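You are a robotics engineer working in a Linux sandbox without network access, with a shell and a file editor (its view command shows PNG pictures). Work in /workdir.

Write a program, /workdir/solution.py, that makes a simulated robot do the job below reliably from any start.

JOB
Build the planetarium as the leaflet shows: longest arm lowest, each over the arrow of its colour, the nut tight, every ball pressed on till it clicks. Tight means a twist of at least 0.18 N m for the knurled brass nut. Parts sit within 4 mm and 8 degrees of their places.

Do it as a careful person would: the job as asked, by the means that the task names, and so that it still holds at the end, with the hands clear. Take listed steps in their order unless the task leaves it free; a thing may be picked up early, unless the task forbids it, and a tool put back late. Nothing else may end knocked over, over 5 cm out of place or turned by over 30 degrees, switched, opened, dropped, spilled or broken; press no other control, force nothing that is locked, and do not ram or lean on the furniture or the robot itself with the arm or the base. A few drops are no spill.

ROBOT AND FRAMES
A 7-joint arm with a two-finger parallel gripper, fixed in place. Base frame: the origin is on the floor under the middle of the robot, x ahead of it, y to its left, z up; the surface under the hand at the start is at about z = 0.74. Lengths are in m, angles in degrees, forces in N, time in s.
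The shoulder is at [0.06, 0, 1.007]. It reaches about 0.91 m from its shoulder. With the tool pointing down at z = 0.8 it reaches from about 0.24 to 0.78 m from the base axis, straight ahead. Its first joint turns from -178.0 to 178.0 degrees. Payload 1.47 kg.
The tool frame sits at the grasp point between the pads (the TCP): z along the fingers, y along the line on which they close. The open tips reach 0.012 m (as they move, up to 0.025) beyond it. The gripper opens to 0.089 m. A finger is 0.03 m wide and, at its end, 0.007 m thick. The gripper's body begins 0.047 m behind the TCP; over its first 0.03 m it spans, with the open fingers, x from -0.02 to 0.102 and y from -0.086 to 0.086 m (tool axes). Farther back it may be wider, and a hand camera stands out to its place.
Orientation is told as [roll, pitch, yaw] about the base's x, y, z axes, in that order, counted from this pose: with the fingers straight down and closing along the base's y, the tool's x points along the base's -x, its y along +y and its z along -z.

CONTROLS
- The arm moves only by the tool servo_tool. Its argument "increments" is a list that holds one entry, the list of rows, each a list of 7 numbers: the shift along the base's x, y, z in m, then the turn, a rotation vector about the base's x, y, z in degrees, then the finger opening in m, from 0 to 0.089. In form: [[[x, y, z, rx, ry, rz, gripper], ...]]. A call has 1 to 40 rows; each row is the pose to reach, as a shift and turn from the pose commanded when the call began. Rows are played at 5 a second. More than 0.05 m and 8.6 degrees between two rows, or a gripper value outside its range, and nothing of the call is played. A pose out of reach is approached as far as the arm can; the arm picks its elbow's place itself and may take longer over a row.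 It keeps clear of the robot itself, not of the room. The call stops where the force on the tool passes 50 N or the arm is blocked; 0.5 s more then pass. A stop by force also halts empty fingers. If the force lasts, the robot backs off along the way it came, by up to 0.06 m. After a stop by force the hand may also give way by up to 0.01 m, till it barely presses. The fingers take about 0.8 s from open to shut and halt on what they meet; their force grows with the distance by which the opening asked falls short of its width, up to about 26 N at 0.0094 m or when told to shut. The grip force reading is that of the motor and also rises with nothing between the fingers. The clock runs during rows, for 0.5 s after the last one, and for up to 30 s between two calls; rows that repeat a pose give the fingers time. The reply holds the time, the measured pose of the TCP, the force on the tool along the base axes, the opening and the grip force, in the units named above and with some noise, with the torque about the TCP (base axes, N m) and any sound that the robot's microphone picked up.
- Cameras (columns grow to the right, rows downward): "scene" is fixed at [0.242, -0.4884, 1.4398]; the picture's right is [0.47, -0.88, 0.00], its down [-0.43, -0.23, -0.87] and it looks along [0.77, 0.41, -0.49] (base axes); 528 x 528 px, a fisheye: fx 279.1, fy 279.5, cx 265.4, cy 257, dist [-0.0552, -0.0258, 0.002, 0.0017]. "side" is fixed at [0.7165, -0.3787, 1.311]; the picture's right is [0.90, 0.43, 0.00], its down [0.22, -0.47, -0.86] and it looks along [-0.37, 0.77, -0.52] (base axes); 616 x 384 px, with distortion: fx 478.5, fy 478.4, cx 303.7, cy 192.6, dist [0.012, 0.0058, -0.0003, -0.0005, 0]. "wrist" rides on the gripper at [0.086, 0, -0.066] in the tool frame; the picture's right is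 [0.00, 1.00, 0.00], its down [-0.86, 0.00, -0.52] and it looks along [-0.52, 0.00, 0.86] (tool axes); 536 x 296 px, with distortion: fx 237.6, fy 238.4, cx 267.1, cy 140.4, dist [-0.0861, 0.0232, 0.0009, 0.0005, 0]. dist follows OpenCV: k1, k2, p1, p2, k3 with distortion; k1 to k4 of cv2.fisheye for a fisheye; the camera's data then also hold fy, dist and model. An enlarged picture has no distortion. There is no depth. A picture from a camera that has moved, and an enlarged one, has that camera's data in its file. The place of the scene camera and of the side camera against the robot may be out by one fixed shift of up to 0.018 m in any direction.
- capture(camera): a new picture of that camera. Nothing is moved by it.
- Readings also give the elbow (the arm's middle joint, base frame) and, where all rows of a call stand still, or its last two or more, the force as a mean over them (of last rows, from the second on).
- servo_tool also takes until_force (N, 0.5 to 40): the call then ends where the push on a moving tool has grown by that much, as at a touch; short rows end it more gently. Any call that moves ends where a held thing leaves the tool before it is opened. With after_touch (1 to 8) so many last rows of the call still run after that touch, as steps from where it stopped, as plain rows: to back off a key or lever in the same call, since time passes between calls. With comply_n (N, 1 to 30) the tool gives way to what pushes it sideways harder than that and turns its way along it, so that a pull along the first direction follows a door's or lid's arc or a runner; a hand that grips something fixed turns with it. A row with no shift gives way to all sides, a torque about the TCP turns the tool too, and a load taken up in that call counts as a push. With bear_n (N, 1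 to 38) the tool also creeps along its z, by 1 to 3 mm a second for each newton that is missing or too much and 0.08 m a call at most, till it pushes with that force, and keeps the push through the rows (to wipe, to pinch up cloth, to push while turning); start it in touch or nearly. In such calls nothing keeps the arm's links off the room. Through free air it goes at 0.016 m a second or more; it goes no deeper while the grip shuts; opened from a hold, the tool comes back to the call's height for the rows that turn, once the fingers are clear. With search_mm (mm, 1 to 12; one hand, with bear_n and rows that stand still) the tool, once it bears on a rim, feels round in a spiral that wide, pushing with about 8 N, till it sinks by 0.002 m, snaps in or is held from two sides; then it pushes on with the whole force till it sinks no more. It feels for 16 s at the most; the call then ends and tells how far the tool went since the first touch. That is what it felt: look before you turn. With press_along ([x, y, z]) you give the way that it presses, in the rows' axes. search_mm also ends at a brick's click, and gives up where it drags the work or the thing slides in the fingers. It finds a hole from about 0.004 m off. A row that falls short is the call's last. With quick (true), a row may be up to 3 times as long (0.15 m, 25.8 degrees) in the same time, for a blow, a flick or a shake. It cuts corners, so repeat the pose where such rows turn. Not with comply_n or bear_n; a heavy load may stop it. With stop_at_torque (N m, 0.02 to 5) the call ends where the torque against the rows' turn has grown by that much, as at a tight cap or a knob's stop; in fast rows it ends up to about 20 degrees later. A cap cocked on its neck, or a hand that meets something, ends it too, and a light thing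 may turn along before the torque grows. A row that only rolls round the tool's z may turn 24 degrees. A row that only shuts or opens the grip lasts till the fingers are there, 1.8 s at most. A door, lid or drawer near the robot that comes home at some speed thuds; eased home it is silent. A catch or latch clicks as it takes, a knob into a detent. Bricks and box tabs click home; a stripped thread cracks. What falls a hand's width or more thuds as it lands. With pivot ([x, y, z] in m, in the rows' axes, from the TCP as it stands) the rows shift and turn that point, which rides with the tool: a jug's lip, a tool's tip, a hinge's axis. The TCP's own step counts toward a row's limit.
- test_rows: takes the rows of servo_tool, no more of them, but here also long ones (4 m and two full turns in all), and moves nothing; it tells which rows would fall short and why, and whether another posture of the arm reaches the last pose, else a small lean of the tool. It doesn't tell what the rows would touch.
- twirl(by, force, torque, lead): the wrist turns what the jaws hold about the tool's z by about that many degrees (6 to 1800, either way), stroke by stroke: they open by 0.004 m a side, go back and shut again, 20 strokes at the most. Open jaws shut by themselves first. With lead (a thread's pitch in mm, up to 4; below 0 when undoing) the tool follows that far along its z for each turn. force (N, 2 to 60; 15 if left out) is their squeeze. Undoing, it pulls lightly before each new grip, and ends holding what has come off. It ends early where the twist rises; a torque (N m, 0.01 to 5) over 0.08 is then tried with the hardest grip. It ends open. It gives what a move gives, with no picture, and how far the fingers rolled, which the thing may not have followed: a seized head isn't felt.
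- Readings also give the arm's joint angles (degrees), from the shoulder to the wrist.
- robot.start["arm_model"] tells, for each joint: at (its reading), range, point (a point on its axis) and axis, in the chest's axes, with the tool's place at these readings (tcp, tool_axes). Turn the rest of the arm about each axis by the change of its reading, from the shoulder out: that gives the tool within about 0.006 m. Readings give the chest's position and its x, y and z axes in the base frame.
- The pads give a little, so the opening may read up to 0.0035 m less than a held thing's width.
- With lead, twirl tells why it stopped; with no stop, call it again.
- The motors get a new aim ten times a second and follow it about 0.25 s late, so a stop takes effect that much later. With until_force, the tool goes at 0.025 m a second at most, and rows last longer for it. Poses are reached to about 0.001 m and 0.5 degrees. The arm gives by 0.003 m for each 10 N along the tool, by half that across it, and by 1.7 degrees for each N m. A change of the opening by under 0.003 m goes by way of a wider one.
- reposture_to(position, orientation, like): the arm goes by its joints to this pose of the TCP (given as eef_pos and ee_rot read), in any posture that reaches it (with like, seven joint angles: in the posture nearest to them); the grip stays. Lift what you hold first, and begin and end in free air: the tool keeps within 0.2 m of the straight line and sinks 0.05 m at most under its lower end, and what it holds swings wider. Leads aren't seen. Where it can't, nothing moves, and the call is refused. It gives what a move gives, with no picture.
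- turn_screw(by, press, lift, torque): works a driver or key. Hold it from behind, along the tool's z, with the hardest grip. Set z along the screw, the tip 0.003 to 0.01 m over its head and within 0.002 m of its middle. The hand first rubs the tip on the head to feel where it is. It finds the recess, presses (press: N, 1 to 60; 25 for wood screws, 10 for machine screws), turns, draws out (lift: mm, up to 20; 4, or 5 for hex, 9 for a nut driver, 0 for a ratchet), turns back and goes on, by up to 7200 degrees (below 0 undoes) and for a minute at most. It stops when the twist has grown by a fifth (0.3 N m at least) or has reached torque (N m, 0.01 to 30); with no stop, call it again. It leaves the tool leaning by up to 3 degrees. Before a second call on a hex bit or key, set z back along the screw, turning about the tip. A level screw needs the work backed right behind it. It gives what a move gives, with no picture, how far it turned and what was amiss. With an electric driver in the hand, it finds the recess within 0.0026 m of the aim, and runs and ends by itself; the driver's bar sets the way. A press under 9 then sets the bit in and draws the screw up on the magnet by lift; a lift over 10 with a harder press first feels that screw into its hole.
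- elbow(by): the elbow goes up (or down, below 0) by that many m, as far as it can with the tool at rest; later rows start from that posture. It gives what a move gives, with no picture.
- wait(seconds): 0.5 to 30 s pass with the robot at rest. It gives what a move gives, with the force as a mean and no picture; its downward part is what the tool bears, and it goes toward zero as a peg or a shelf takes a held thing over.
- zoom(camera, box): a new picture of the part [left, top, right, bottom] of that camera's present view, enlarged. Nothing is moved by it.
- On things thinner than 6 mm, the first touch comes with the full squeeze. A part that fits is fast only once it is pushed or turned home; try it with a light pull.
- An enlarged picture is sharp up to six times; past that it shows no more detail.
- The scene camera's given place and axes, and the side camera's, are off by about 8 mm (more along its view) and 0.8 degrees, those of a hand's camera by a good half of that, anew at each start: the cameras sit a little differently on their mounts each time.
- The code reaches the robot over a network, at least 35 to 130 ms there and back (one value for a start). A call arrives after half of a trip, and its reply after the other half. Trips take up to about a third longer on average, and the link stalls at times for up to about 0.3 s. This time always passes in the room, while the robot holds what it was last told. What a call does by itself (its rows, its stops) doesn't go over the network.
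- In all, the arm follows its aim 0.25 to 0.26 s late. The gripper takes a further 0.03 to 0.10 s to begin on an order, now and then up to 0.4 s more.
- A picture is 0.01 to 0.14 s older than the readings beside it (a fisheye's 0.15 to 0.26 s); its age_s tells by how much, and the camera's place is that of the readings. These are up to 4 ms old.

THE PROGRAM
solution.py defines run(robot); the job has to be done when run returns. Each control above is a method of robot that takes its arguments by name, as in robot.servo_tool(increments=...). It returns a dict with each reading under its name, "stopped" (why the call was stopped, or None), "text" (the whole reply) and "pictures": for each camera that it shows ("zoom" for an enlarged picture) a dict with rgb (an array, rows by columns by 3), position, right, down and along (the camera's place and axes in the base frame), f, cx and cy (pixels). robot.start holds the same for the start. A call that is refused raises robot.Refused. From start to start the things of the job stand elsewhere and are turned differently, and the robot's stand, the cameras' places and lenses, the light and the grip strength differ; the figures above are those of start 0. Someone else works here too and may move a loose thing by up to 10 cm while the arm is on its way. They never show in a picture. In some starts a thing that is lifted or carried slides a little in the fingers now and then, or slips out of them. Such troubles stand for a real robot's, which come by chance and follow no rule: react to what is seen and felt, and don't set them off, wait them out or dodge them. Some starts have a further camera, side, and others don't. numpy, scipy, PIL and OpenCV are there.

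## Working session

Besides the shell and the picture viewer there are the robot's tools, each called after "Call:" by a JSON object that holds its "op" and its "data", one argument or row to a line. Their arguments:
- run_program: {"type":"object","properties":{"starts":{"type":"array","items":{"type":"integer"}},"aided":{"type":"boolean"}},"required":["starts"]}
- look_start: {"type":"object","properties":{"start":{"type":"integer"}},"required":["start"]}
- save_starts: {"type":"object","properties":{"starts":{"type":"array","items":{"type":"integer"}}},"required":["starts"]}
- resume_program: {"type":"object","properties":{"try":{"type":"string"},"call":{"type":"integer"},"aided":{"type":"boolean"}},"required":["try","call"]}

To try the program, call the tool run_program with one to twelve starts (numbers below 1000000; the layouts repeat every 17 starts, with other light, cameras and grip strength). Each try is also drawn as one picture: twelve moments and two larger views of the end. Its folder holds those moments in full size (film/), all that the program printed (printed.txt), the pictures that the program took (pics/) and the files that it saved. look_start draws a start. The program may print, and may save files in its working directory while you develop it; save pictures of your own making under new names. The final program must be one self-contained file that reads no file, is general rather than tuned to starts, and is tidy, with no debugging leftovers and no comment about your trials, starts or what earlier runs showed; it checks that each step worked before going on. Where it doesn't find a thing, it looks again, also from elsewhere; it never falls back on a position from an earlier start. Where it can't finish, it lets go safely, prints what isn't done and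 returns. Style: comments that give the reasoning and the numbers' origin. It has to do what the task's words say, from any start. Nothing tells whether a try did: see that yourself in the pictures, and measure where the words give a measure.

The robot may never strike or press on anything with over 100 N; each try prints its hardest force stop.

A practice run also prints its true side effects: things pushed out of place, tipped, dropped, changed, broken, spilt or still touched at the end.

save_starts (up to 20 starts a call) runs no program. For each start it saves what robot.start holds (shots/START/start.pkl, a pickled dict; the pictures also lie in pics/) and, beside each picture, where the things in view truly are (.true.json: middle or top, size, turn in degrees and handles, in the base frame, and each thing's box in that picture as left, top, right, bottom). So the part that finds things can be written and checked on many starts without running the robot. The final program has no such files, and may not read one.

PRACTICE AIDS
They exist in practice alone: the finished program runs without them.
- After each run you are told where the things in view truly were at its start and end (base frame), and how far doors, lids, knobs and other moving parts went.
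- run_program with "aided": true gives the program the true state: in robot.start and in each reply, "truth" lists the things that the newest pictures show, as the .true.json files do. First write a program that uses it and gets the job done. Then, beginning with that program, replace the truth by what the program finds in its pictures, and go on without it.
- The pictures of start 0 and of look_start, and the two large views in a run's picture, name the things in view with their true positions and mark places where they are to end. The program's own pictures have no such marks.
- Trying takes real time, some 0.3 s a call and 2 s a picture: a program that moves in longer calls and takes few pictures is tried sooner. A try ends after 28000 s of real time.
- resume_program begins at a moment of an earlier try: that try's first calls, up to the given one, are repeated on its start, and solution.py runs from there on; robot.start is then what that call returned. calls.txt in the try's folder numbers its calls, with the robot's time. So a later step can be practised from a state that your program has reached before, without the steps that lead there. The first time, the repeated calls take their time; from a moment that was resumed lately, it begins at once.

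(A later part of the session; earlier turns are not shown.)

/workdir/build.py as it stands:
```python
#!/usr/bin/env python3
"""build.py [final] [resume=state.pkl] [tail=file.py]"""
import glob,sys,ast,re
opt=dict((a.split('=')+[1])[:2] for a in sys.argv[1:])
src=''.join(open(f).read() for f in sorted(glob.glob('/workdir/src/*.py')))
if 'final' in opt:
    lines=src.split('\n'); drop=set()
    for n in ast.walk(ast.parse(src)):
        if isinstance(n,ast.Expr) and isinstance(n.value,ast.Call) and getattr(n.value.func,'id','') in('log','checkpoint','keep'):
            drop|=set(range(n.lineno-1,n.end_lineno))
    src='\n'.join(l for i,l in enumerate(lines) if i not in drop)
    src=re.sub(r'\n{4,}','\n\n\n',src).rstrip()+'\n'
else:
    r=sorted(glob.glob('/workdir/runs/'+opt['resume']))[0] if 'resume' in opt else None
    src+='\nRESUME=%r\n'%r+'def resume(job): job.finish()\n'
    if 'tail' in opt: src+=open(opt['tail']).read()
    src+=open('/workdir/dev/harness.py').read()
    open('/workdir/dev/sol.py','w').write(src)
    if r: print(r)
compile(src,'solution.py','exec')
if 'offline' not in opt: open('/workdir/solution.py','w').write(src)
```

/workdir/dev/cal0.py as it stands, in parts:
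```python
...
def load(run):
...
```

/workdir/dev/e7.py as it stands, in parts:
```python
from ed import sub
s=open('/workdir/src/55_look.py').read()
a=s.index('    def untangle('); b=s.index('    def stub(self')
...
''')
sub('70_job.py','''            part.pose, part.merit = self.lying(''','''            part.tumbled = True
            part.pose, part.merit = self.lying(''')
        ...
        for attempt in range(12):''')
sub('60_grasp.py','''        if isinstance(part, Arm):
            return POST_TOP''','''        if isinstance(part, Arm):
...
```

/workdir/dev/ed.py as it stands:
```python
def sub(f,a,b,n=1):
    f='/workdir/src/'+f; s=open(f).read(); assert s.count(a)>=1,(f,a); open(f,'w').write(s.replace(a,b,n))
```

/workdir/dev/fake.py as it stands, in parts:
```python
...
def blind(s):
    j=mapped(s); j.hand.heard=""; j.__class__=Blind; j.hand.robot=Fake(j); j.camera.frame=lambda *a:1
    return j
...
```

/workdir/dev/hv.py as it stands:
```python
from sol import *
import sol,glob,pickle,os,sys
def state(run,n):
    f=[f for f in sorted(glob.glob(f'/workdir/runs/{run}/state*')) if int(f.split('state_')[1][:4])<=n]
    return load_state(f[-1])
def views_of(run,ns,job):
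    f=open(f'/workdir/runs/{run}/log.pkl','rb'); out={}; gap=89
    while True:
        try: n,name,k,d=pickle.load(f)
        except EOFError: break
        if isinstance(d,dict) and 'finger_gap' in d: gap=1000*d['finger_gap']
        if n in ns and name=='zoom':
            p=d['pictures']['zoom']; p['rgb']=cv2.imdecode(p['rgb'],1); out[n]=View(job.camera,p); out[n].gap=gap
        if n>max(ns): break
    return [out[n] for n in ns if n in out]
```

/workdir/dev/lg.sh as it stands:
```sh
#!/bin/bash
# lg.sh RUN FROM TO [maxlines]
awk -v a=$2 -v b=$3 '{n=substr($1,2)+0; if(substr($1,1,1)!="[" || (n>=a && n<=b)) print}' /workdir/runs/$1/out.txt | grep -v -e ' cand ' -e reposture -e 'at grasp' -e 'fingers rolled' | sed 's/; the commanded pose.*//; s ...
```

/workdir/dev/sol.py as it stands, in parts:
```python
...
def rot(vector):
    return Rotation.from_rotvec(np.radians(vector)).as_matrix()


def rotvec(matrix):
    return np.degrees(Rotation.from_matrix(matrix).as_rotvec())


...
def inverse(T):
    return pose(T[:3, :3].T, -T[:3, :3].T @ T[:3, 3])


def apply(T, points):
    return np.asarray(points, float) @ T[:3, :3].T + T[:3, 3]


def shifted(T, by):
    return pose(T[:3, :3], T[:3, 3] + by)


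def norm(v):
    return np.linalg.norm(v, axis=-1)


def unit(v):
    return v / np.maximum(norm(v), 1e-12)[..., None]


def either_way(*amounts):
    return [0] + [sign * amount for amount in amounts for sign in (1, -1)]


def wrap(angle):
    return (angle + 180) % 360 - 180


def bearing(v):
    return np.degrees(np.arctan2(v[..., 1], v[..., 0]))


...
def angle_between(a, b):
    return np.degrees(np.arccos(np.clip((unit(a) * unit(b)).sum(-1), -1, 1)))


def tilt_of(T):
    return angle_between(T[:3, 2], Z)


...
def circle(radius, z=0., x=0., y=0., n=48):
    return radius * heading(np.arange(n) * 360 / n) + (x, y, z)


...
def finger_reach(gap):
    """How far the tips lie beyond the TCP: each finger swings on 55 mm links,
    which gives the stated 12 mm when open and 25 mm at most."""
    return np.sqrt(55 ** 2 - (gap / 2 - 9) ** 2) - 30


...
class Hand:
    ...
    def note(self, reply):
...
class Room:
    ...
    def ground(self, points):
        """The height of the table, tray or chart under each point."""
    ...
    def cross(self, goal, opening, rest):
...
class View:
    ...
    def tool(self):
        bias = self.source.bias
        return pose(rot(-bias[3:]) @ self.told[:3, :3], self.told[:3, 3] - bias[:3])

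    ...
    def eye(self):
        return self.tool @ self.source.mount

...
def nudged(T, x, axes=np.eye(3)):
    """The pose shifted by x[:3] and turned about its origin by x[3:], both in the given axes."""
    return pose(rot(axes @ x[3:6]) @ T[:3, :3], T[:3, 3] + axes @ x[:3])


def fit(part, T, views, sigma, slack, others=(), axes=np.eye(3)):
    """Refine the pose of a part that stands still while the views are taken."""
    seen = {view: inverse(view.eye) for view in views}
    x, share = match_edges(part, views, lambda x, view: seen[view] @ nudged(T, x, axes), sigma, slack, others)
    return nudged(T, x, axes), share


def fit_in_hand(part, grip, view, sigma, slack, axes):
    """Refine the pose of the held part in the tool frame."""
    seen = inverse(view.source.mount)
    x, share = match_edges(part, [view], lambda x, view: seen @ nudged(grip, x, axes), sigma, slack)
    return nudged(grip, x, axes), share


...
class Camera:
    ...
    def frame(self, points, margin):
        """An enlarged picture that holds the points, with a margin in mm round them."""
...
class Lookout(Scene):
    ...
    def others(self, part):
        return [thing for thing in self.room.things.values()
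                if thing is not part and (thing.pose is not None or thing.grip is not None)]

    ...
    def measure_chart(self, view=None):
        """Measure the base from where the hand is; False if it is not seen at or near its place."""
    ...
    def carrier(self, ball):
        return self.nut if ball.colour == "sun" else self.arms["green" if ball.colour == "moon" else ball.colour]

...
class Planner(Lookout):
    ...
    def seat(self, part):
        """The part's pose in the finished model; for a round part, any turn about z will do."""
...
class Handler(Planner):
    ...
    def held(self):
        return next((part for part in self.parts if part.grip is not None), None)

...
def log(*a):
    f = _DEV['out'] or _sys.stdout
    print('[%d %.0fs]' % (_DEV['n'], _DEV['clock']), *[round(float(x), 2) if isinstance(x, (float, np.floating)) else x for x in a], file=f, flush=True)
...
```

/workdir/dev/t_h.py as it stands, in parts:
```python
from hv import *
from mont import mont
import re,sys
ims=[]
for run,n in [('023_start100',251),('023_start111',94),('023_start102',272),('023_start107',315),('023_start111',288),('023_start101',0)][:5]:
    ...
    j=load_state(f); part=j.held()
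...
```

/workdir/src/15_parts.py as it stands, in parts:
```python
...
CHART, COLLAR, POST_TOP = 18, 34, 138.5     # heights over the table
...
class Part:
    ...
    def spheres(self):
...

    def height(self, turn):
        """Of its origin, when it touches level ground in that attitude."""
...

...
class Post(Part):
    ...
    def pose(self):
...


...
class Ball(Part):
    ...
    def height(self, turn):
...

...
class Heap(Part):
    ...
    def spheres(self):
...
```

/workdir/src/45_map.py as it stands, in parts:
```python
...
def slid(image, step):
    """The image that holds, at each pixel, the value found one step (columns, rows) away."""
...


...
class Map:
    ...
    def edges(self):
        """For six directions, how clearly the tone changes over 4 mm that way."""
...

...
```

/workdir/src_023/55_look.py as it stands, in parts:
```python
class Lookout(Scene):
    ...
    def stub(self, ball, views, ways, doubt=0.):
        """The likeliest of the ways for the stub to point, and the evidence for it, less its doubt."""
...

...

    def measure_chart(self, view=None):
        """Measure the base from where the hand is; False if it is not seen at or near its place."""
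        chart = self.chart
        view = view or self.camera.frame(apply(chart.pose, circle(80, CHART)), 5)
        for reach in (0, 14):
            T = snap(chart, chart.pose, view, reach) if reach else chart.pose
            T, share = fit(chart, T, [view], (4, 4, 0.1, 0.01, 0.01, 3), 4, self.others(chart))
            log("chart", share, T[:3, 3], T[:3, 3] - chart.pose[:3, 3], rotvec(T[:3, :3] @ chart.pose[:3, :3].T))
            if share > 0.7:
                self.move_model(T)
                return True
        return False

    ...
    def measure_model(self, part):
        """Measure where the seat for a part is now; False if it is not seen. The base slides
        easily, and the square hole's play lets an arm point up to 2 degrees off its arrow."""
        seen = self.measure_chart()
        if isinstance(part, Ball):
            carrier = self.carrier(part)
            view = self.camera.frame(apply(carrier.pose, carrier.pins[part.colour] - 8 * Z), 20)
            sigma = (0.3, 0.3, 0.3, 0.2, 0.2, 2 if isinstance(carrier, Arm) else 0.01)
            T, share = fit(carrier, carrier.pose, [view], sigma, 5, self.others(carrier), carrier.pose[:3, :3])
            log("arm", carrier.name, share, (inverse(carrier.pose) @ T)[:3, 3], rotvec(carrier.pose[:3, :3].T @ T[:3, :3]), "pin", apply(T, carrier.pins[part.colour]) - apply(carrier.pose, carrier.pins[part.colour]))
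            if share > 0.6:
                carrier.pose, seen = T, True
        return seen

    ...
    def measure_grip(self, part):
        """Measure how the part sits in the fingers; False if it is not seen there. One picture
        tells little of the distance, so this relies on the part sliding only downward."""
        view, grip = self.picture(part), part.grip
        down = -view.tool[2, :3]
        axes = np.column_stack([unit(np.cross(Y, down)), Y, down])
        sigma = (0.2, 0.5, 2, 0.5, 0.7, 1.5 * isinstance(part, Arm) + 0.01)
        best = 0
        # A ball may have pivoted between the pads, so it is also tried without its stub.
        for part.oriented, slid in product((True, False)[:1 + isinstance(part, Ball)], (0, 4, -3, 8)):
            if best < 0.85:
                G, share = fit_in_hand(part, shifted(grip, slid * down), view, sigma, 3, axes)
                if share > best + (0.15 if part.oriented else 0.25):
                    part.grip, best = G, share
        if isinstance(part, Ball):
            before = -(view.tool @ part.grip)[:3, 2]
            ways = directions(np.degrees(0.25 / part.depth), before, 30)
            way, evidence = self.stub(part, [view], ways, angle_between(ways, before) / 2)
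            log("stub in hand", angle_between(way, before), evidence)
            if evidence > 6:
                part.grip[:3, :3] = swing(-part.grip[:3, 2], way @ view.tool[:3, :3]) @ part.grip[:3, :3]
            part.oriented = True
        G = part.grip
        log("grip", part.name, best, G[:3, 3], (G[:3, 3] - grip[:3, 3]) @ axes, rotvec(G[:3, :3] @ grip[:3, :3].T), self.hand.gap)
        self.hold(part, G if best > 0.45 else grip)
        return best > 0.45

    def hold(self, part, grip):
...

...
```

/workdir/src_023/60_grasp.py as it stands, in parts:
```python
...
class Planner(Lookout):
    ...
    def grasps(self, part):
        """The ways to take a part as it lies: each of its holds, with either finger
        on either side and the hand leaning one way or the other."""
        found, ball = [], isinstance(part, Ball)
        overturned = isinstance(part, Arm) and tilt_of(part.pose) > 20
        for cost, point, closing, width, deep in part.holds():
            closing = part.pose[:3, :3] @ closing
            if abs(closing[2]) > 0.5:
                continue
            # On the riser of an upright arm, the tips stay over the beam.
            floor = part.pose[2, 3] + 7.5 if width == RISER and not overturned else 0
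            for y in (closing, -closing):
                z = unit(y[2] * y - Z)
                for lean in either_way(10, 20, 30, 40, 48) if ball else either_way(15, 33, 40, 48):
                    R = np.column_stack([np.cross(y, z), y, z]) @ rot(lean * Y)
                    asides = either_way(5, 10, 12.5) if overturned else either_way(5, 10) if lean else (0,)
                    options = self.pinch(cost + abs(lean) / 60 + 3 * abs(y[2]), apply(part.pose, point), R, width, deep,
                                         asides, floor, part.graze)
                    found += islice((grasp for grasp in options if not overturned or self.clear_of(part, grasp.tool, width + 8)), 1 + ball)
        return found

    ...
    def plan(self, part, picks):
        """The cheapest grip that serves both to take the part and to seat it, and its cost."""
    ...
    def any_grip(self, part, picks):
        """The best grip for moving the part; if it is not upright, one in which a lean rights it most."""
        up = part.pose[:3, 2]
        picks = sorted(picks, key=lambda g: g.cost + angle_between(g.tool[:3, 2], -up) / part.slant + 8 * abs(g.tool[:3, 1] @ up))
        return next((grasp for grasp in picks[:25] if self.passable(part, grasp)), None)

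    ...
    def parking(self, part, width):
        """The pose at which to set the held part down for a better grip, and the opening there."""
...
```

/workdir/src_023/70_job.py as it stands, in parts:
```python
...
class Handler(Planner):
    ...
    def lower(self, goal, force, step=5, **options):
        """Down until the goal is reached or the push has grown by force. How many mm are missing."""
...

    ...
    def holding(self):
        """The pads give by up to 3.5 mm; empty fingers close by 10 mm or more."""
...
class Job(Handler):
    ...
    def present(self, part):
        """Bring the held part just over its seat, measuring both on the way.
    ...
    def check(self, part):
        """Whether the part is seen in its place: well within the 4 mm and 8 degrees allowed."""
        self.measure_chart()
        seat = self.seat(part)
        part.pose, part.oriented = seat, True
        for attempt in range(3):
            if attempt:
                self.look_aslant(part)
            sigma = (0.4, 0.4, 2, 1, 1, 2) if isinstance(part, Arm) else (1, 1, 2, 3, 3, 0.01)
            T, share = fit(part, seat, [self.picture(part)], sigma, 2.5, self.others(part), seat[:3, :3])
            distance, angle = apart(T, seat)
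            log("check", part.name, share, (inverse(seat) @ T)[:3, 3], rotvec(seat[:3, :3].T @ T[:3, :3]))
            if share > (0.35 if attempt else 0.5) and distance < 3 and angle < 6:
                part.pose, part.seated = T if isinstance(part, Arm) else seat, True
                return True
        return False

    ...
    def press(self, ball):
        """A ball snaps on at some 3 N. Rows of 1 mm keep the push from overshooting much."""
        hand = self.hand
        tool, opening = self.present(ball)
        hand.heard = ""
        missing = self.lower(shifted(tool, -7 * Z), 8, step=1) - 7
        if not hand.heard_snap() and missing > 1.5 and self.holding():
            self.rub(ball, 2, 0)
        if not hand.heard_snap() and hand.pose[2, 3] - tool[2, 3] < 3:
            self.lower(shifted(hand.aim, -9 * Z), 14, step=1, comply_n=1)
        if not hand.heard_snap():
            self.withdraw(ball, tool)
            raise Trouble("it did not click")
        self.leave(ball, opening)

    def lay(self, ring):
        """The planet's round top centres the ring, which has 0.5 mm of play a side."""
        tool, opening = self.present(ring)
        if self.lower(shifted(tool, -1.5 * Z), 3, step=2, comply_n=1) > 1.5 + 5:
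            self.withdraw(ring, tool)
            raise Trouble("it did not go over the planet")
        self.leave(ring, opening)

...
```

```bash
cd /workdir/dev; cat > t_c.py <<'E'
from hv import *
import re,sys
from multiprocessing import Pool
def one(run):
    run='023_start'+run
    L=open(f'/workdir/runs/{run}/out.txt').read().split('\n')
    cs=[]
    for i,l in enumerate(L):
        m=re.match(r'\[(\d+) \d+s\] arm (\w+ arm) ',l)
        if m:
            g=[x for x in L[i-4:i] if '] grip ' in x]
            s=[x for x in L[i+1:i+60] if 'heard: snap' in x]
            if g and s: cs.append((int(m[1]),m[2],np.array(re.search(r'\[([^\]]*)\]',g[-1].split('grip')[1])[1].split(),float),int(s[0][1:].split()[0])))
    sol.log=lambda *a:None
    j0=state(run,9999)
    ns=sorted({k for c in cs for k in (c[0]-1,c[0])})
    vs=dict(zip(ns,views_of(run,ns,j0)))
    f=open(f'/workdir/runs/{run}/log.pkl','rb'); rep={}
    while True:
        try: n,name,k,d=pickle.load(f)
        except EOFError: break
        if isinstance(d,dict) and 'eef_pos' in d: rep[n]=d
    out=[]; last={}
    for n,name,g,ns in cs: last[ns]=g
    for n,name,g,ns in cs:
        j=state(run,n); part=j.held()
        if part is None or j.carrier(part).name!=name or ns-n>45: continue
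        j.hand.note(rep[ns]); ref=apply(j.hand.pose,last[ns])
        a,b=vs[n-1],vs[n]; a.source=b.source=j.camera
        j.hand.pose=b.tool; j.hand.gap=b.gap
        j.measure_chart(a)
        c=j.carrier(part); res=[]
        S=j.seat(c); lev=S@pose(rot(rotvec(S[:3,:3].T@c.pose[:3,:3])[2]*Z))
        y=np.degrees(1/c.length)
        for T0,views,sg in ((c.pose,[b],(.3,.3,.3,.2,.2,2)),(c.pose,[a,b],(.3,.3,.3,.2,.2,2)),(lev,[a,b],(.3,.3,.3,.2,.2,2)),(lev,[a,b],(.3,.3,.5,.3,.3,y)),(lev,[b],(.3,.3,.5,.3,.3,y)),(lev,[b],(.3,.3,1,.3,.3,.7*y)),(lev,[a,b],(.3,.3,1,.3,.3,.5*y)),(lev,None,None)):
            T=fit(c,T0,views,sg,5,j.others(c),c.pose[:3,:3])[0] if views else T0
            res.append(norm((apply(T,c.pins[part.colour])-ref)[:2]))
        sight=bearing(b.eye[:3,2])-bearing(c.pose[:3,0])
        out.append((f'{run[9:]} {n} {part.name[:6]:6} sight {wrap(sight):4.0f} {"first" if ns-n<9 else "later"} tilt {rotvec(S[:3,:3].T@c.pose[:3,:3])[:2]} dz {(c.pose-S)[2,3]:.1f}',res))
    return out
R=sum(Pool(4).map(one,sys.argv[1:]),[])
for t,r in R:
    if max(r)>1.6: print(t,np.round(r,1))
A=np.array([r for _,r in R]); print(len(A),'rms',np.sqrt((A**2).mean(0)),'p90',np.percentile(A,90,axis=0),'max',A.max(0))
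E
nproc; time python3 t_c.py 100 101 102 104 105 106 107 109 110 111
```

```text
2
100 661 green  sight  128 first tilt [0.42 0.8 ] dz -0.5 [1.2 1.1 1.  0.8 1.  0.8 0.7 1.9]
101 665 blue p sight   91 later tilt [-0.04  0.34] dz -0.7 [5.7 4.3 3.7 3.8 3.4 2.9 3.3 2. ]
101 682 blue p sight  -74 later tilt [-0.04  0.11] dz -0.7 [1.3 1.4 1.  0.3 0.3 1.1 1.2 2.5]
101 687 blue p sight  -88 later tilt [-0.04  0.11] dz -0.7 [3.3 1.7 1.1 0.9 0.3 0.7 0.5 1.9]
102 515 green  sight -135 first tilt [-0.55  2.02] dz -1.0 [3.  3.2 3.2 3.2 3.1 3.1 3.2 2.8]
104 483 green  sight  105 later tilt [-0.81  1.87] dz -0.9 [2.5 1.7 0.9 0.8 0.9 0.9 0.8 1.3]
104 502 green  sight  118 later tilt [-0.77  1.67] dz -0.6 [0.2 0.2 0.5 0.4 0.6 0.5 0.4 1.8]
104 948 blue p sight   76 later tilt [0.07 0.26] dz -0.5 [2.2 4.  4.4 4.5 4.4 4.9 5.1 5.9]
104 962 blue p sight   73 first tilt [0.03 0.19] dz -0.4 [0.5 1.9 2.2 1.8 1.1 1.2 1.4 1.3]
107 686 blue p sight  -28 first tilt [-0.24  0.12] dz -0.1 [0.5 0.5 0.7 0.5 0.5 0.4 0.3 1.6]
107 820 yellow sight  -71 first tilt [-0.19  0.14] dz 1.0 [1.  0.9 0.4 0.6 0.5 1.  1.4 2.7]
109 632 blue p sight   59 first tilt [-0.17 -0.03] dz 0.1 [0.4 0.4 0.4 1.  1.1 1.6 1.9 2.6]
110 599 blue p sight   18 first tilt [0.06 0.16] dz -0.2 [0.3 0.3 0.3 0.3 0.3 0.4 0.3 1.7]
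110 729 orange sight  109 first tilt [0.85 0.39] dz 1.9 [1.9 1.9 0.2 0.2 0.5 0.6 0.3 1.3]
97 rms [1.03 0.95 0.87 0.88 0.87 0.9  0.92 1.2 ] p90 [1.33 1.26 0.95 0.87 0.97 1.02 1.05 1.66] max [5.73 4.29 4.37 4.52 4.44 4.93 5.07 5.86]
real	0m44.445s
user	1m23.006s
sys	0m3.267s
```

```bash
cd /workdir/dev; cat ed.py; cat > e1.py <<'E'
from ed import sub
sub('55_look.py','''        best = 0
        # A ball may have pivoted between the pads, so it is also tried without its stub.
        for part.oriented, slid in product((True, False)[:1 + isinstance(part, Ball)], (0, 4, -3, 8)):
            if best < 0.85:
                G, share = fit_in_hand(part, shifted(grip, slid * down), view, sigma, 3, axes)
''','''        best = 0
        # An arm may have turned as it slid. A ball may have pivoted, so it is also tried without its stub.
        for turn, part.oriented, slid in product(either_way(5, 10) if isinstance(part, Arm) else [0],
                                                 (True, False)[:1 + isinstance(part, Ball)], (0, 4, -3, 8)):
            if best < (0.6 if turn else 0.85):
                G, share = fit_in_hand(part, nudged(grip, np.array([0, 0, slid, 0, 0, turn]), axes), view, sigma, 3, axes)
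''')
sub('55_look.py','''        seen = self.measure_chart()
        if isinstance(part, Ball):
            carrier = self.carrier(part)
            view = self.camera.frame(apply(carrier.pose, carrier.pins[part.colour] - 8 * Z), 20)
            sigma = (0.3, 0.3, 0.3, 0.2, 0.2, 2 if isinstance(carrier, Arm) else 0.01)
            T, share = fit(carrier, carrier.pose, [view], sigma, 5, self.others(carrier), carrier.pose[:3, :3])
''','''        wide = self.chart_picture()
        seen = self.measure_chart(wide)
        if isinstance(part, Ball):
            carrier = self.carrier(part)
            # The close view tells where the pin is across the line of sight; the beam tells how far off it is.
            close = self.camera.frame(apply(carrier.pose, carrier.pins[part.colour] - 8 * Z), 20)
            sigma = (0.3, 0.3, 0.5, 0.3, 0.3, np.degrees(1.3 / carrier.length) if isinstance(carrier, Arm) else 0.01)
            T, share = fit(carrier, carrier.pose, [wide, close], sigma, 5, self.others(carrier), carrier.pose[:3, :3])
''')
sub('55_look.py','''    def measure_chart(self, view=None):
        """Measure the base from where the hand is; False if it is not seen at or near its place."""
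        chart = self.chart
        view = view or self.camera.frame(apply(chart.pose, circle(80, CHART)), 5)
''','''    def chart_picture(self):
        return self.camera.frame(apply(self.chart.pose, circle(80, CHART)), 5)

    def measure_chart(self, view=None):
        """Measure the base from where the hand is; False if it is not seen at or near its place."""
        chart, view = self.chart, view or self.chart_picture()
''')
sub('70_job.py','''                part.pose, part.seated = T if isinstance(part, Arm) else seat, True
''','''                # An arm may sag in its play till the nut levels it, so only its turn is kept.
                turn = bearing((inverse(seat) @ T)[:3, 0]) * isinstance(part, Arm)
                part.pose, part.seated = seat @ pose(rot(turn * Z)), True
''')
E
python3 e1.py; cd ..; python3 build.py offline; cd dev; python3 t_h.py
```

```text
def sub(f,a,b,n=1):
    f='/workdir/src/'+f; s=open(f).read(); assert s.count(a)>=1,(f,a); open(f,'w').write(s.replace(a,b,n))
023_start100 ('grip', 'yellow arm', np.float64(0.1858974358974359), array([-13.65,  -0.22,  27.32]), array([-0.02, -0.26, -0.23]), array([-0.02,  0.02, -0.05]), 27.799999999999997)
023_start111 ('grip', 'blue arm', np.float64(0.4375), array([46.67, -0.05, 23.91]), array([-0.13, -0.01, -1.67]), array([-0.  ,  0.26,  0.06]), 10.0)
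023_start102 ('grip', 'white arm', np.float64(0.7579617834394905), array([ 0.52,  0.05, 30.35]), array([0.01, 0.04, 0.46]), array([ 0.04, -0.3 , -5.8 ]), 27.799999999999997)
023_start107 ('grip', 'white arm', np.float64(0.41237113402061853), array([-14.5 ,  -0.16,  29.91]), array([ 0.07, -0.18,  1.71]), array([-0.65,  0.04,  1.05]), 27.5)
023_start111 ('grip', 'white arm', np.float64(0.6335403726708074), array([-0.03,  0.36, 24.56]), array([-0.09,  0.34, -2.32]), array([-0.09,  0.38, -7.85]), 28.0)
```

View /workdir/v/a.png

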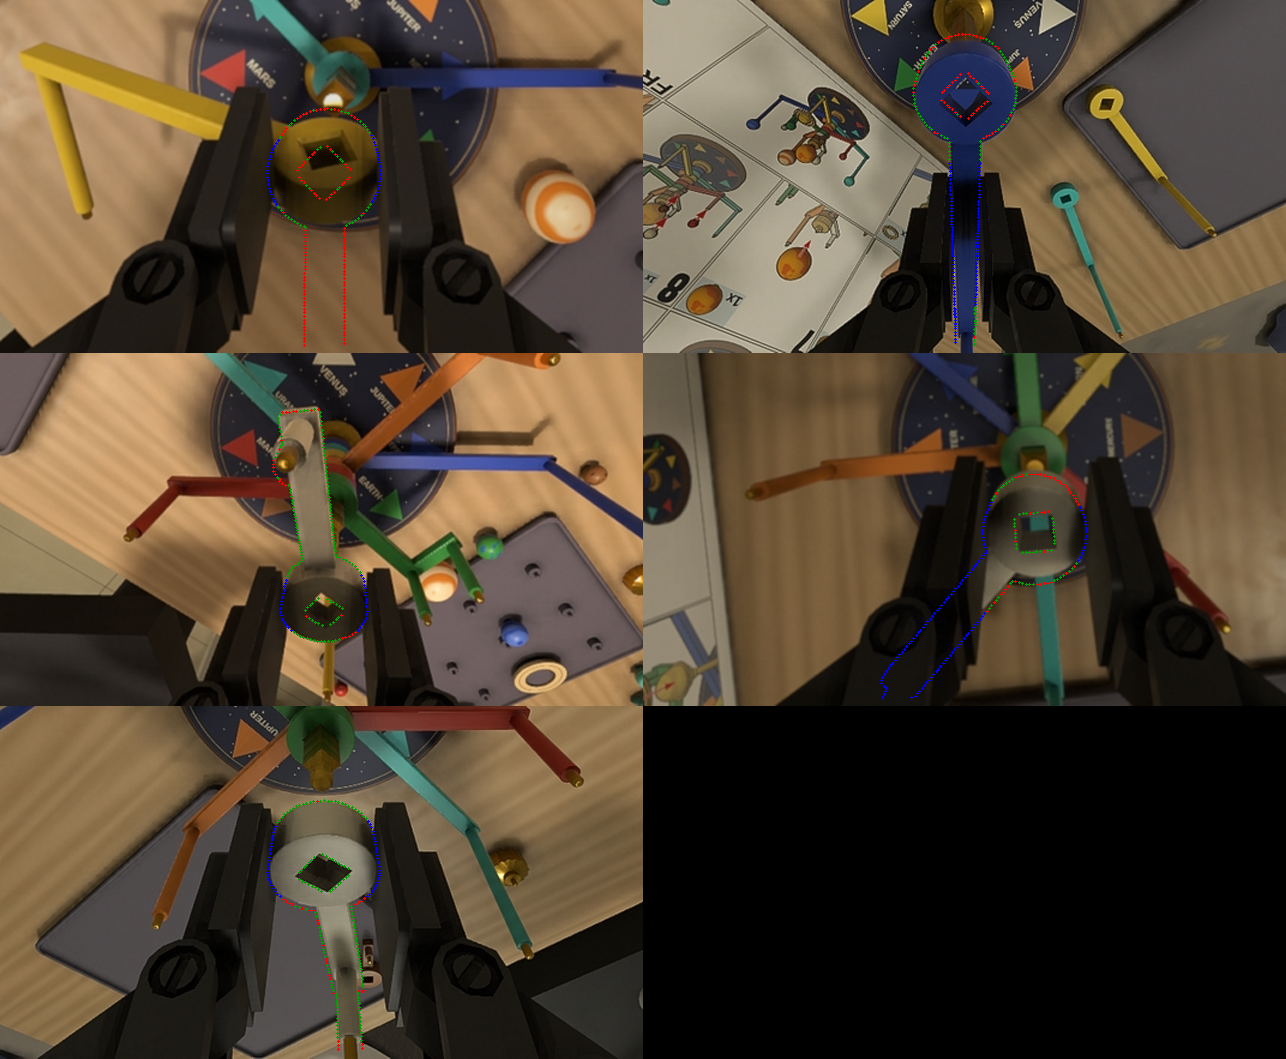

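```bash
cd /workdir; dev/lg.sh 023_start104 616 925 400 170 | grep -E "plan |parking|grip moon|TROUBLE|orient|shut" | awk '{ if ($3=="orient") last=$0; else { if (last) print last; last=""; print } }' | head -90; cat dev/t_up.py
```

```text
[647 1201s] orient moon 0.82 spare 0.4 tilt 11.8 -70.39 evidence 6.98
[647 1201s] plan moon True 5.58 0.83 13.0 27.0 42 [10. 0. 18.69] lean -10.0
[653 1219s] shut 12.6 [0.05 0.08 0.22]
[654 1222s] TROUBLE moon it did not come up
[665 1236s] orient moon 0.76 spare -2.01 tilt 120.43 -116.67 evidence 12.88
[665 1236s] plan moon False inf 0.62 13.0 27.0 42 [0. 0. 19.99] lean 0.0
[671 1248s] shut 12.8 [-0.12 -0.1 -0.02]
[673 1251s] grip moon 1.0 [0.08 0.36 18.9] [0.01 0.36 -0.93] [0.05 -0.14 0.] 12.8
[673 1251s] parking [532.68 99.94 740.27] 0.83 0.01 12.84 120.28
[673 1251s] parking [532.68 99.94 740.27] 0.83 0.01 12.84 120.28
[673 1251s] parking [490.68 57.94 740.27] 1.05 0.01 13.06 120.28
[673 1251s] parking [490.68 57.94 740.27] 1.05 0.01 13.06 120.28
[673 1251s] parking [490.68 99.94 740.27] 1.11 0.01 13.12 120.28
[673 1251s] parking [490.68 99.94 740.27] 1.11 0.01 13.12 120.28
[673 1251s] parking [469.68 -5.06 740.27] 1.26 0.01 13.27 120.28
[673 1251s] parking [469.68 -5.06 740.27] 1.26 0.01 13.27 120.28
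[692 1294s] orient moon 0.86 spare -2.14 tilt 118.5 -121.4 evidence 15.89
[692 1294s] plan moon False inf 3.16 13.0 27.0 42 [10. 0. 22.85] lean -30.0
[699 1310s] shut 12.7 [-0.04 0.02 -0.11]
[701 1313s] grip moon 0.92 [9.68 0.19 22.48] [-0.02 0.19 -0.36] [0.01 0.08 -0.] 12.7
[701 1313s] parking [532.68 120.94 740.27] 0.31 0.0 12.32 78.63
[701 1313s] parking [532.68 120.94 740.27] 0.31 0.0 12.32 78.63
[701 1313s] parking [511.68 78.94 740.27] 0.52 0.0 12.52 78.63
[701 1313s] parking [511.68 78.94 740.27] 0.52 0.0 12.52 78.63
[701 1313s] parking [511.68 225.94 746.27] 0.57 0.0 12.57 78.63
[701 1313s] parking [511.68 225.94 746.27] 0.57 0.0 12.57 78.63
[701 1313s] parking [490.68 120.94 740.27] 0.63 0.0 12.63 78.63
[701 1313s] parking [490.68 120.94 740.27] 0.63 0.0 12.63 78.63
[703 1339s] TROUBLE moon the hand did not get there
[736 1379s] orient moon 0.76 spare -1.86 tilt 89.58 118.1 evidence 19.44
[736 1379s] plan moon False inf 0.74 13.0 27.0 42 [0. 0. 19.85] lean 0.0
[744 1394s] shut 12.8 [0.05 0.12 -0.12]
[746 1398s] grip moon 0.95 [0.39 0.24 19.06] [-0. 0.24 -1.01] [-0. -0.04 -0.] 12.8
[746 1398s] parking [532.68 99.94 740.27] 0.84 0.01 12.84 89.35
[746 1398s] parking [532.68 99.94 740.27] 0.84 0.01 12.84 89.35
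[746 1398s] parking [490.68 57.94 740.27] 1.02 0.01 13.03 89.35
[746 1398s] parking [490.68 57.94 740.27] 1.02 0.01 13.03 89.35
[746 1398s] parking [490.68 99.94 740.27] 1.03 0.01 13.04 89.35
[746 1398s] parking [490.68 99.94 740.27] 1.03 0.01 13.04 89.35
[746 1398s] parking [490.68 225.94 746.27] 1.12 0.01 13.12 89.35
[746 1398s] parking [490.68 225.94 746.27] 1.12 0.01 13.12 89.35
[763 1434s] orient moon 0.72 spare -1.89 tilt 92.45 62.63 evidence 19.11
[763 1434s] plan moon False inf 3.03 13.0 27.0 42 [-10. 0. 22.57] lean 30.0
[771 1448s] shut 12.5 [0.11 -0.05 0.09]
[773 1451s] grip moon 0.7 [-9.54 0.09 21.53] [-0.1 0.09 -1.05] [0.03 -0.76 -0.06] 12.5
[773 1451s] parking [532.68 120.94 740.27] 0.32 0.0 12.32 71.96
[773 1451s] parking [532.68 120.94 740.27] 0.32 0.0 11.22 71.96
[773 1451s] parking [511.68 78.94 740.27] 0.51 0.0 12.51 71.96
[773 1451s] parking [511.68 78.94 740.27] 0.51 0.0 11.42 71.96
[773 1451s] parking [511.68 225.94 746.27] 0.59 0.0 11.93 71.96
[773 1451s] parking [511.68 225.94 746.27] 0.59 0.0 11.49 71.96
[773 1451s] parking [490.68 120.94 740.27] 0.63 0.0 11.57 71.96
[773 1451s] parking [490.68 120.94 740.27] 0.63 0.0 12.63 71.96
[789 1507s] orient moon 0.71 spare -2.22 tilt 90.17 -92.0 evidence 16.57
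[789 1507s] plan moon False inf 3.21 13.0 27.0 42 [10. 0. 22.94] lean -30.0
[800 1525s] shut 12.8 [-0.02 0.05 -0.01]
[802 1528s] grip moon 1.0 [8.46 0.17 21.11] [0.01 0.17 -1.96] [0. -0.13 -0.] 12.8
[802 1528s] parking [532.68 120.94 740.27] 0.31 0.0 12.31 80.33
[802 1528s] parking [532.68 120.94 740.27] 0.31 0.0 12.31 80.33
[802 1528s] parking [511.68 225.94 746.27] 0.49 0.0 12.49 80.33
[802 1528s] parking [511.68 225.94 746.27] 0.49 0.0 12.49 80.33
[802 1528s] parking [511.68 78.94 740.27] 0.56 0.0 12.56 80.33
[802 1528s] parking [511.68 78.94 740.27] 0.56 0.0 12.56 80.33
[802 1528s] parking [490.68 120.94 740.27] 0.62 0.0 12.62 80.33
[802 1528s] parking [490.68 120.94 740.27] 0.62 0.0 12.62 80.33
[819 1573s] orient moon 0.86 spare -1.59 tilt 78.49 -177.62 evidence 16.71
[819 1573s] plan moon False inf 0.43 13.0 27.0 42 [0. 0. 19.58] lean -0.0
[825 1586s] shut 12.4 [-0.14 -0.1 -0.24]
[827 1589s] grip moon 1.0 [-0.13 -0.02 18.43] [-0.04 -0.02 -0.77] [0.01 0.18 -0.] 12.4
[827 1589s] parking [532.68 120.94 740.27] 0.29 0.04 12.33 78.21
[827 1589s] parking [532.68 120.94 740.27] 0.29 0.04 12.33 78.21
[827 1589s] parking [511.68 225.94 746.27] 0.49 0.04 12.53 78.21
[827 1589s] parking [511.68 225.94 746.27] 0.49 0.04 12.53 78.21
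[827 1589s] parking [511.68 78.94 740.27] 0.54 0.04 12.57 78.21
[827 1589s] parking [511.68 78.94 740.27] 0.54 0.04 12.57 78.21
[827 1589s] parking [490.68 120.94 740.27] 0.6 0.04 12.63 78.21
[827 1589s] parking [490.68 120.94 740.27] 0.6 0.04 12.63 78.21
[844 1635s] orient moon 0.8 spare -1.71 tilt 79.19 57.27 evidence 16.23
[844 1635s] plan moon False inf 0.48 13.0 27.0 42 [0. 0. 19.7] lean 0.0
[851 1650s] shut 12.5 [-0.21 0.04 0.01]
[853 1653s] grip moon 1.0 [0.21 0.17 19.15] [-0.04 0.17 -0.95] [0. 0.17 -0.] 12.5
[853 1653s] parking [532.68 120.94 740.27] 0.29 0.0 12.29 78.82
[853 1653s] parking [532.68 120.94 740.27] 0.29 0.0 12.29 78.82
[853 1653s] parking [511.68 225.94 746.27] 0.5 0.0 12.51 78.82
[853 1653s] parking [511.68 225.94 746.27] 0.5 0.0 12.51 78.82
[853 1653s] parking [511.68 78.94 740.27] 0.53 0.0 12.54 78.82
[853 1653s] parking [511.68 78.94 740.27] 0.53 0.0 12.54 78.82
[853 1653s] parking [490.68 120.94 740.27] 0.6 0.0 12.6 78.82
[853 1653s] parking [490.68 120.94 740.27] 0.6 0.0 12.6 78.82
[859 1679s] TROUBLE moon no grip was found that could seat it
from fake import *
sol.log=lambda *a:None
j=blind(int(sys.argv[1]))
free=np.array([(norm(j.room.spheres()[:,:2]-s[:2])).min() for s in j.spots]); out=norm((j.spots-j.hand.chain.shoulder)[:,:2])
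spot=j.spots[(free-abs(out-500)/3).argmax()]; print(spot)
rng=np.random.default_rng(0)
for name in sys.argv[2:]:
    part=j.room.things[name.replace('_',' ')]; keep0=part.pose
    for R in part.attitudes()[1:] or [np.eye(3)]:
        R=rot(rng.uniform(0,360)*Z)@R; part.pose=pose(R,spot+part.height(R)*Z-R@(part.length/2*X)*(1,1,0)); print(name,'tilt %.0f'%tilt_of(part.pose),R[2],end=' ',flush=True)
        t=time.time(); picks=j.picks(part); g=j.any_grip(part,picks)
        if g is None: print('   no grip',len(picks)); continue
        G=inverse(g.tool)@part.pose; j.hold(part,G); j.width=g.width
        T,op=j.parking(part,g.width); part.grip=None; j.room.load=None
        print('   width',g.width,'cost %.1f lean %.0f'%(g.cost,np.degrees(np.arcsin(g.tool[2,0]))),'->',None if T is None else ('tilt %.0f'%tilt_of(T),T[2,:3],'fall %.1f'%(T[2,3]-j.room.ground(T[:3,3])-part.height(T[:3,:3]))),'%.0fs'%(time.time()-t),flush=True)
    part.pose=keep0
```

```bash
cd /workdir/dev; cat > t_b.py <<'E'
from fake import *
sol.log=lambda *a:None
j=blind(int(sys.argv[1]))
rng=np.random.default_rng(0)
for name in sys.argv[2:]:
    part=j.room.things[name.replace('_',' ')]
    for o in j.parts[:j.parts.index(part)]: o.pose=j.seat(o); o.seated=True
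    free=np.array([(norm(j.room.spheres([part.name])[:,:2]-s[:2])).min() for s in j.spots]); out=norm((j.spots-j.hand.chain.shoulder)[:,:2])
    spot=j.spots[(free-abs(out-500)/3).argmax()]
    rest=next(t for t in range(20,100) if part.height(rot(t*X))<=part.radius+.01)
    for t in (rest,95,120,150,178):
        R=rot(rng.uniform(0,360)*Z)@rot(t*X); part.pose=pose(R,spot+part.radius*Z); part.oriented=True; print(name,t,end=': '); t0=time.time()
        for regrips in range(6):
            picks=j.picks(part); cost,g=j.plan(part,picks)
            direct=g is not None and cost<picks[0].cost+8+3*regrips
            if not direct: g=j.any_grip(part,picks)
            G=inverse(g.tool)@part.pose
            print('%s lean %.0f x %.1f d %.1f'%('DIRECT %.1f'%cost if direct else 'pick',np.degrees(np.arcsin(g.tool[2,0])),G[0,3],finger_reach(g.width)-G[2,3]),end=' ')
            if direct: break
            j.hold(part,G); j.width=g.width
            T,op=j.parking(part,g.width); part.grip=None; j.room.load=None
            tl=tilt_of(T); print('-> %.0f fall %.1f |'%(tl,T[2,3]-j.room.ground(T[:3,3])-part.height(T[:3,:3])),end=' ')
            R=np.eye(3) if tl<10 else T[:3,:3] if tl>rest else rot(unit(np.cross(Z,T[:3,2]))*(rest-tl))@T[:3,:3]
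            part.pose=pose(R,[*T[:2,3],j.room.ground(T[:3,3])+part.height(R)])
        print('%.0fs'%(time.time()-t0),flush=True)
E
cat > e1.py <<'E'
from ed import sub
sub('60_grasp.py','''        found, ball = [], isinstance(part, Ball)
        overturned = isinstance(part, Arm) and tilt_of(part.pose) > 20
''','''        found, ball, tipped = [], isinstance(part, Ball), tilt_of(part.pose) > 20
        overturned = tipped and isinstance(part, Arm)
''')
sub('60_grasp.py','''either_way(5, 10, 12.5) if overturned else''','''either_way(5, 10, 12.5) if tipped else''')
sub('60_grasp.py','''angle_between(g.tool[:3, 2], -up) / part.slant + 8''','''angle_between(g.tool[:3, 2], -up) / 5 + 8''')
sub('55_look.py','''        self.hold(part, G if best > 0.45 else grip)
        return best > 0.45
''','''        # A hub in the fingers' shade shows few edges.
        seen = best > (0.37 if isinstance(part, Arm) else 0.45)
        self.hold(part, G if seen else grip)
        return seen
''')
E
python3 e1.py; cd ..; python3 build.py offline; cd dev; (timeout 550 python3 t_b.py 104 brown_planet moon > /tmp/a1.txt 2>&1 &  timeout 550 python3 t_b.py 60 red_planet moon yellow_planet > /tmp/a2.txt 2>&1; wait); cat /tmp/a1.txt /tmp/a2.txt
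```

```text
brown_planet 72: DIRECT 4.4 lean 48 x -12.5 d 6.3 7s
brown_planet 95: pick lean -10 x 12.5 d 6.3 -> 85 fall 0.0 | DIRECT 5.0 lean 48 x -12.5 d 6.3 81s
brown_planet 120: pick lean 48 x -12.5 d 6.3 -> 72 fall 0.0 | DIRECT 4.7 lean 48 x -12.5 d 6.3 100s
brown_planet 150: pick lean 48 x -12.5 d 6.3 -> 102 fall 0.0 | pick lean 48 x -12.5 d 6.3 -> 74 fall 0.0 | DIRECT 4.5 lean 48 x -12.5 d 6.3 124s
brown_planet 178: pick lean 48 x -12.5 d 6.3 -> 130 fall 0.0 | pick lean 48 x -12.5 d 6.3 -> 82 fall 0.0 | DIRECT 5.0 lean 48 x -12.5 d 6.3 105s
moon 79: pick lean 48 x -12.5 d 4.0 -> 0 fall 10.0 | DIRECT 5.7 lean -10 x 10.0 d 6.0 74s
red_planet 68: DIRECT 3.4 lean 40 x -12.5 d 7.2 10s
red_planet 95: DIRECT 4.8 lean 48 x -12.5 d 7.5 3s
red_planet 120: pick lean 48 x -12.5 d 7.5 -> 72 fall 0.0 | DIRECT 3.8 lean 48 x -12.5 d 7.5 112s
red_planet 150: pick lean 48 x -12.5 d 7.5 -> 102 fall 0.0 | pick lean 48 x -12.5 d 7.5 -> 64 fall 0.0 | DIRECT 3.7 lean 40 x -12.5 d 7.2 198s
red_planet 178: pick lean 48 x -12.5 d 7.5 -> 130 fall 0.0 | pick lean 48 x -12.5 d 7.5 -> 82 fall 0.0 | DIRECT 4.1 lean 48 x -12.5 d 7.5 136s
moon 79: DIRECT 7.8 lean 48 x -12.5 d 4.0 6s
moon 95: DIRECT 7.3 lean 48 x -12.5 d 4.0 3s
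```

```bash
cd /workdir/dev; cat > e1.py <<'E'
from ed import sub
sub('70_job.py','''        """A ball snaps on at some 3 N. Rows of 1 mm keep the push from overshooting much."""''',
'''        """A ball snaps on at some 3 N. Rows of 1 mm keep the push from overshooting much.
        One that stops over half the pin's length (6 mm) short has missed the hole."""''')
sub('70_job.py','''missing > 1.5 and self.holding()''','''missing > 3 and self.holding()''')
sub('70_job.py','''        """The planet's round top centres the ring, which has 0.5 mm of play a side."""
        tool, opening = self.present(ring)
        if self.lower(shifted(tool, -1.5 * Z), 3, step=2, comply_n=1) > 1.5 + 5:
''','''        """The planet's round top centres the ring, which has 0.5 mm of play a side.
        The push is so light that a graze may end it, so it is made twice if need be."""
        tool, opening = self.present(ring)
        if all(self.lower(shifted(tool, -1.5 * Z), 3, step=2, comply_n=1) > 1.5 + 5 for _ in range(2)):
''')
E
python3 e1.py; cd ..; python3 build.py offline; cd dev; (timeout 560 python3 fake.py 44 > /tmp/a1.txt 2>&1 &  timeout 560 python3 fake.py 60 > /tmp/a2.txt 2>&1; wait); tail -n 5 /tmp/a1.txt /tmp/a2.txt; cd ..; python3 build.py
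```

```text
==> /tmp/a1.txt <==
== 44
  regrasps ['brown planet'] sim 634 real 233 carry 249s, height pct [ 77.02 168.57 202.6  280.  ]

==> /tmp/a2.txt <==
== 60
  regrasps [] sim 582 real 140 carry 229s, height pct [107.61 172.22 240.   280.  ]
```

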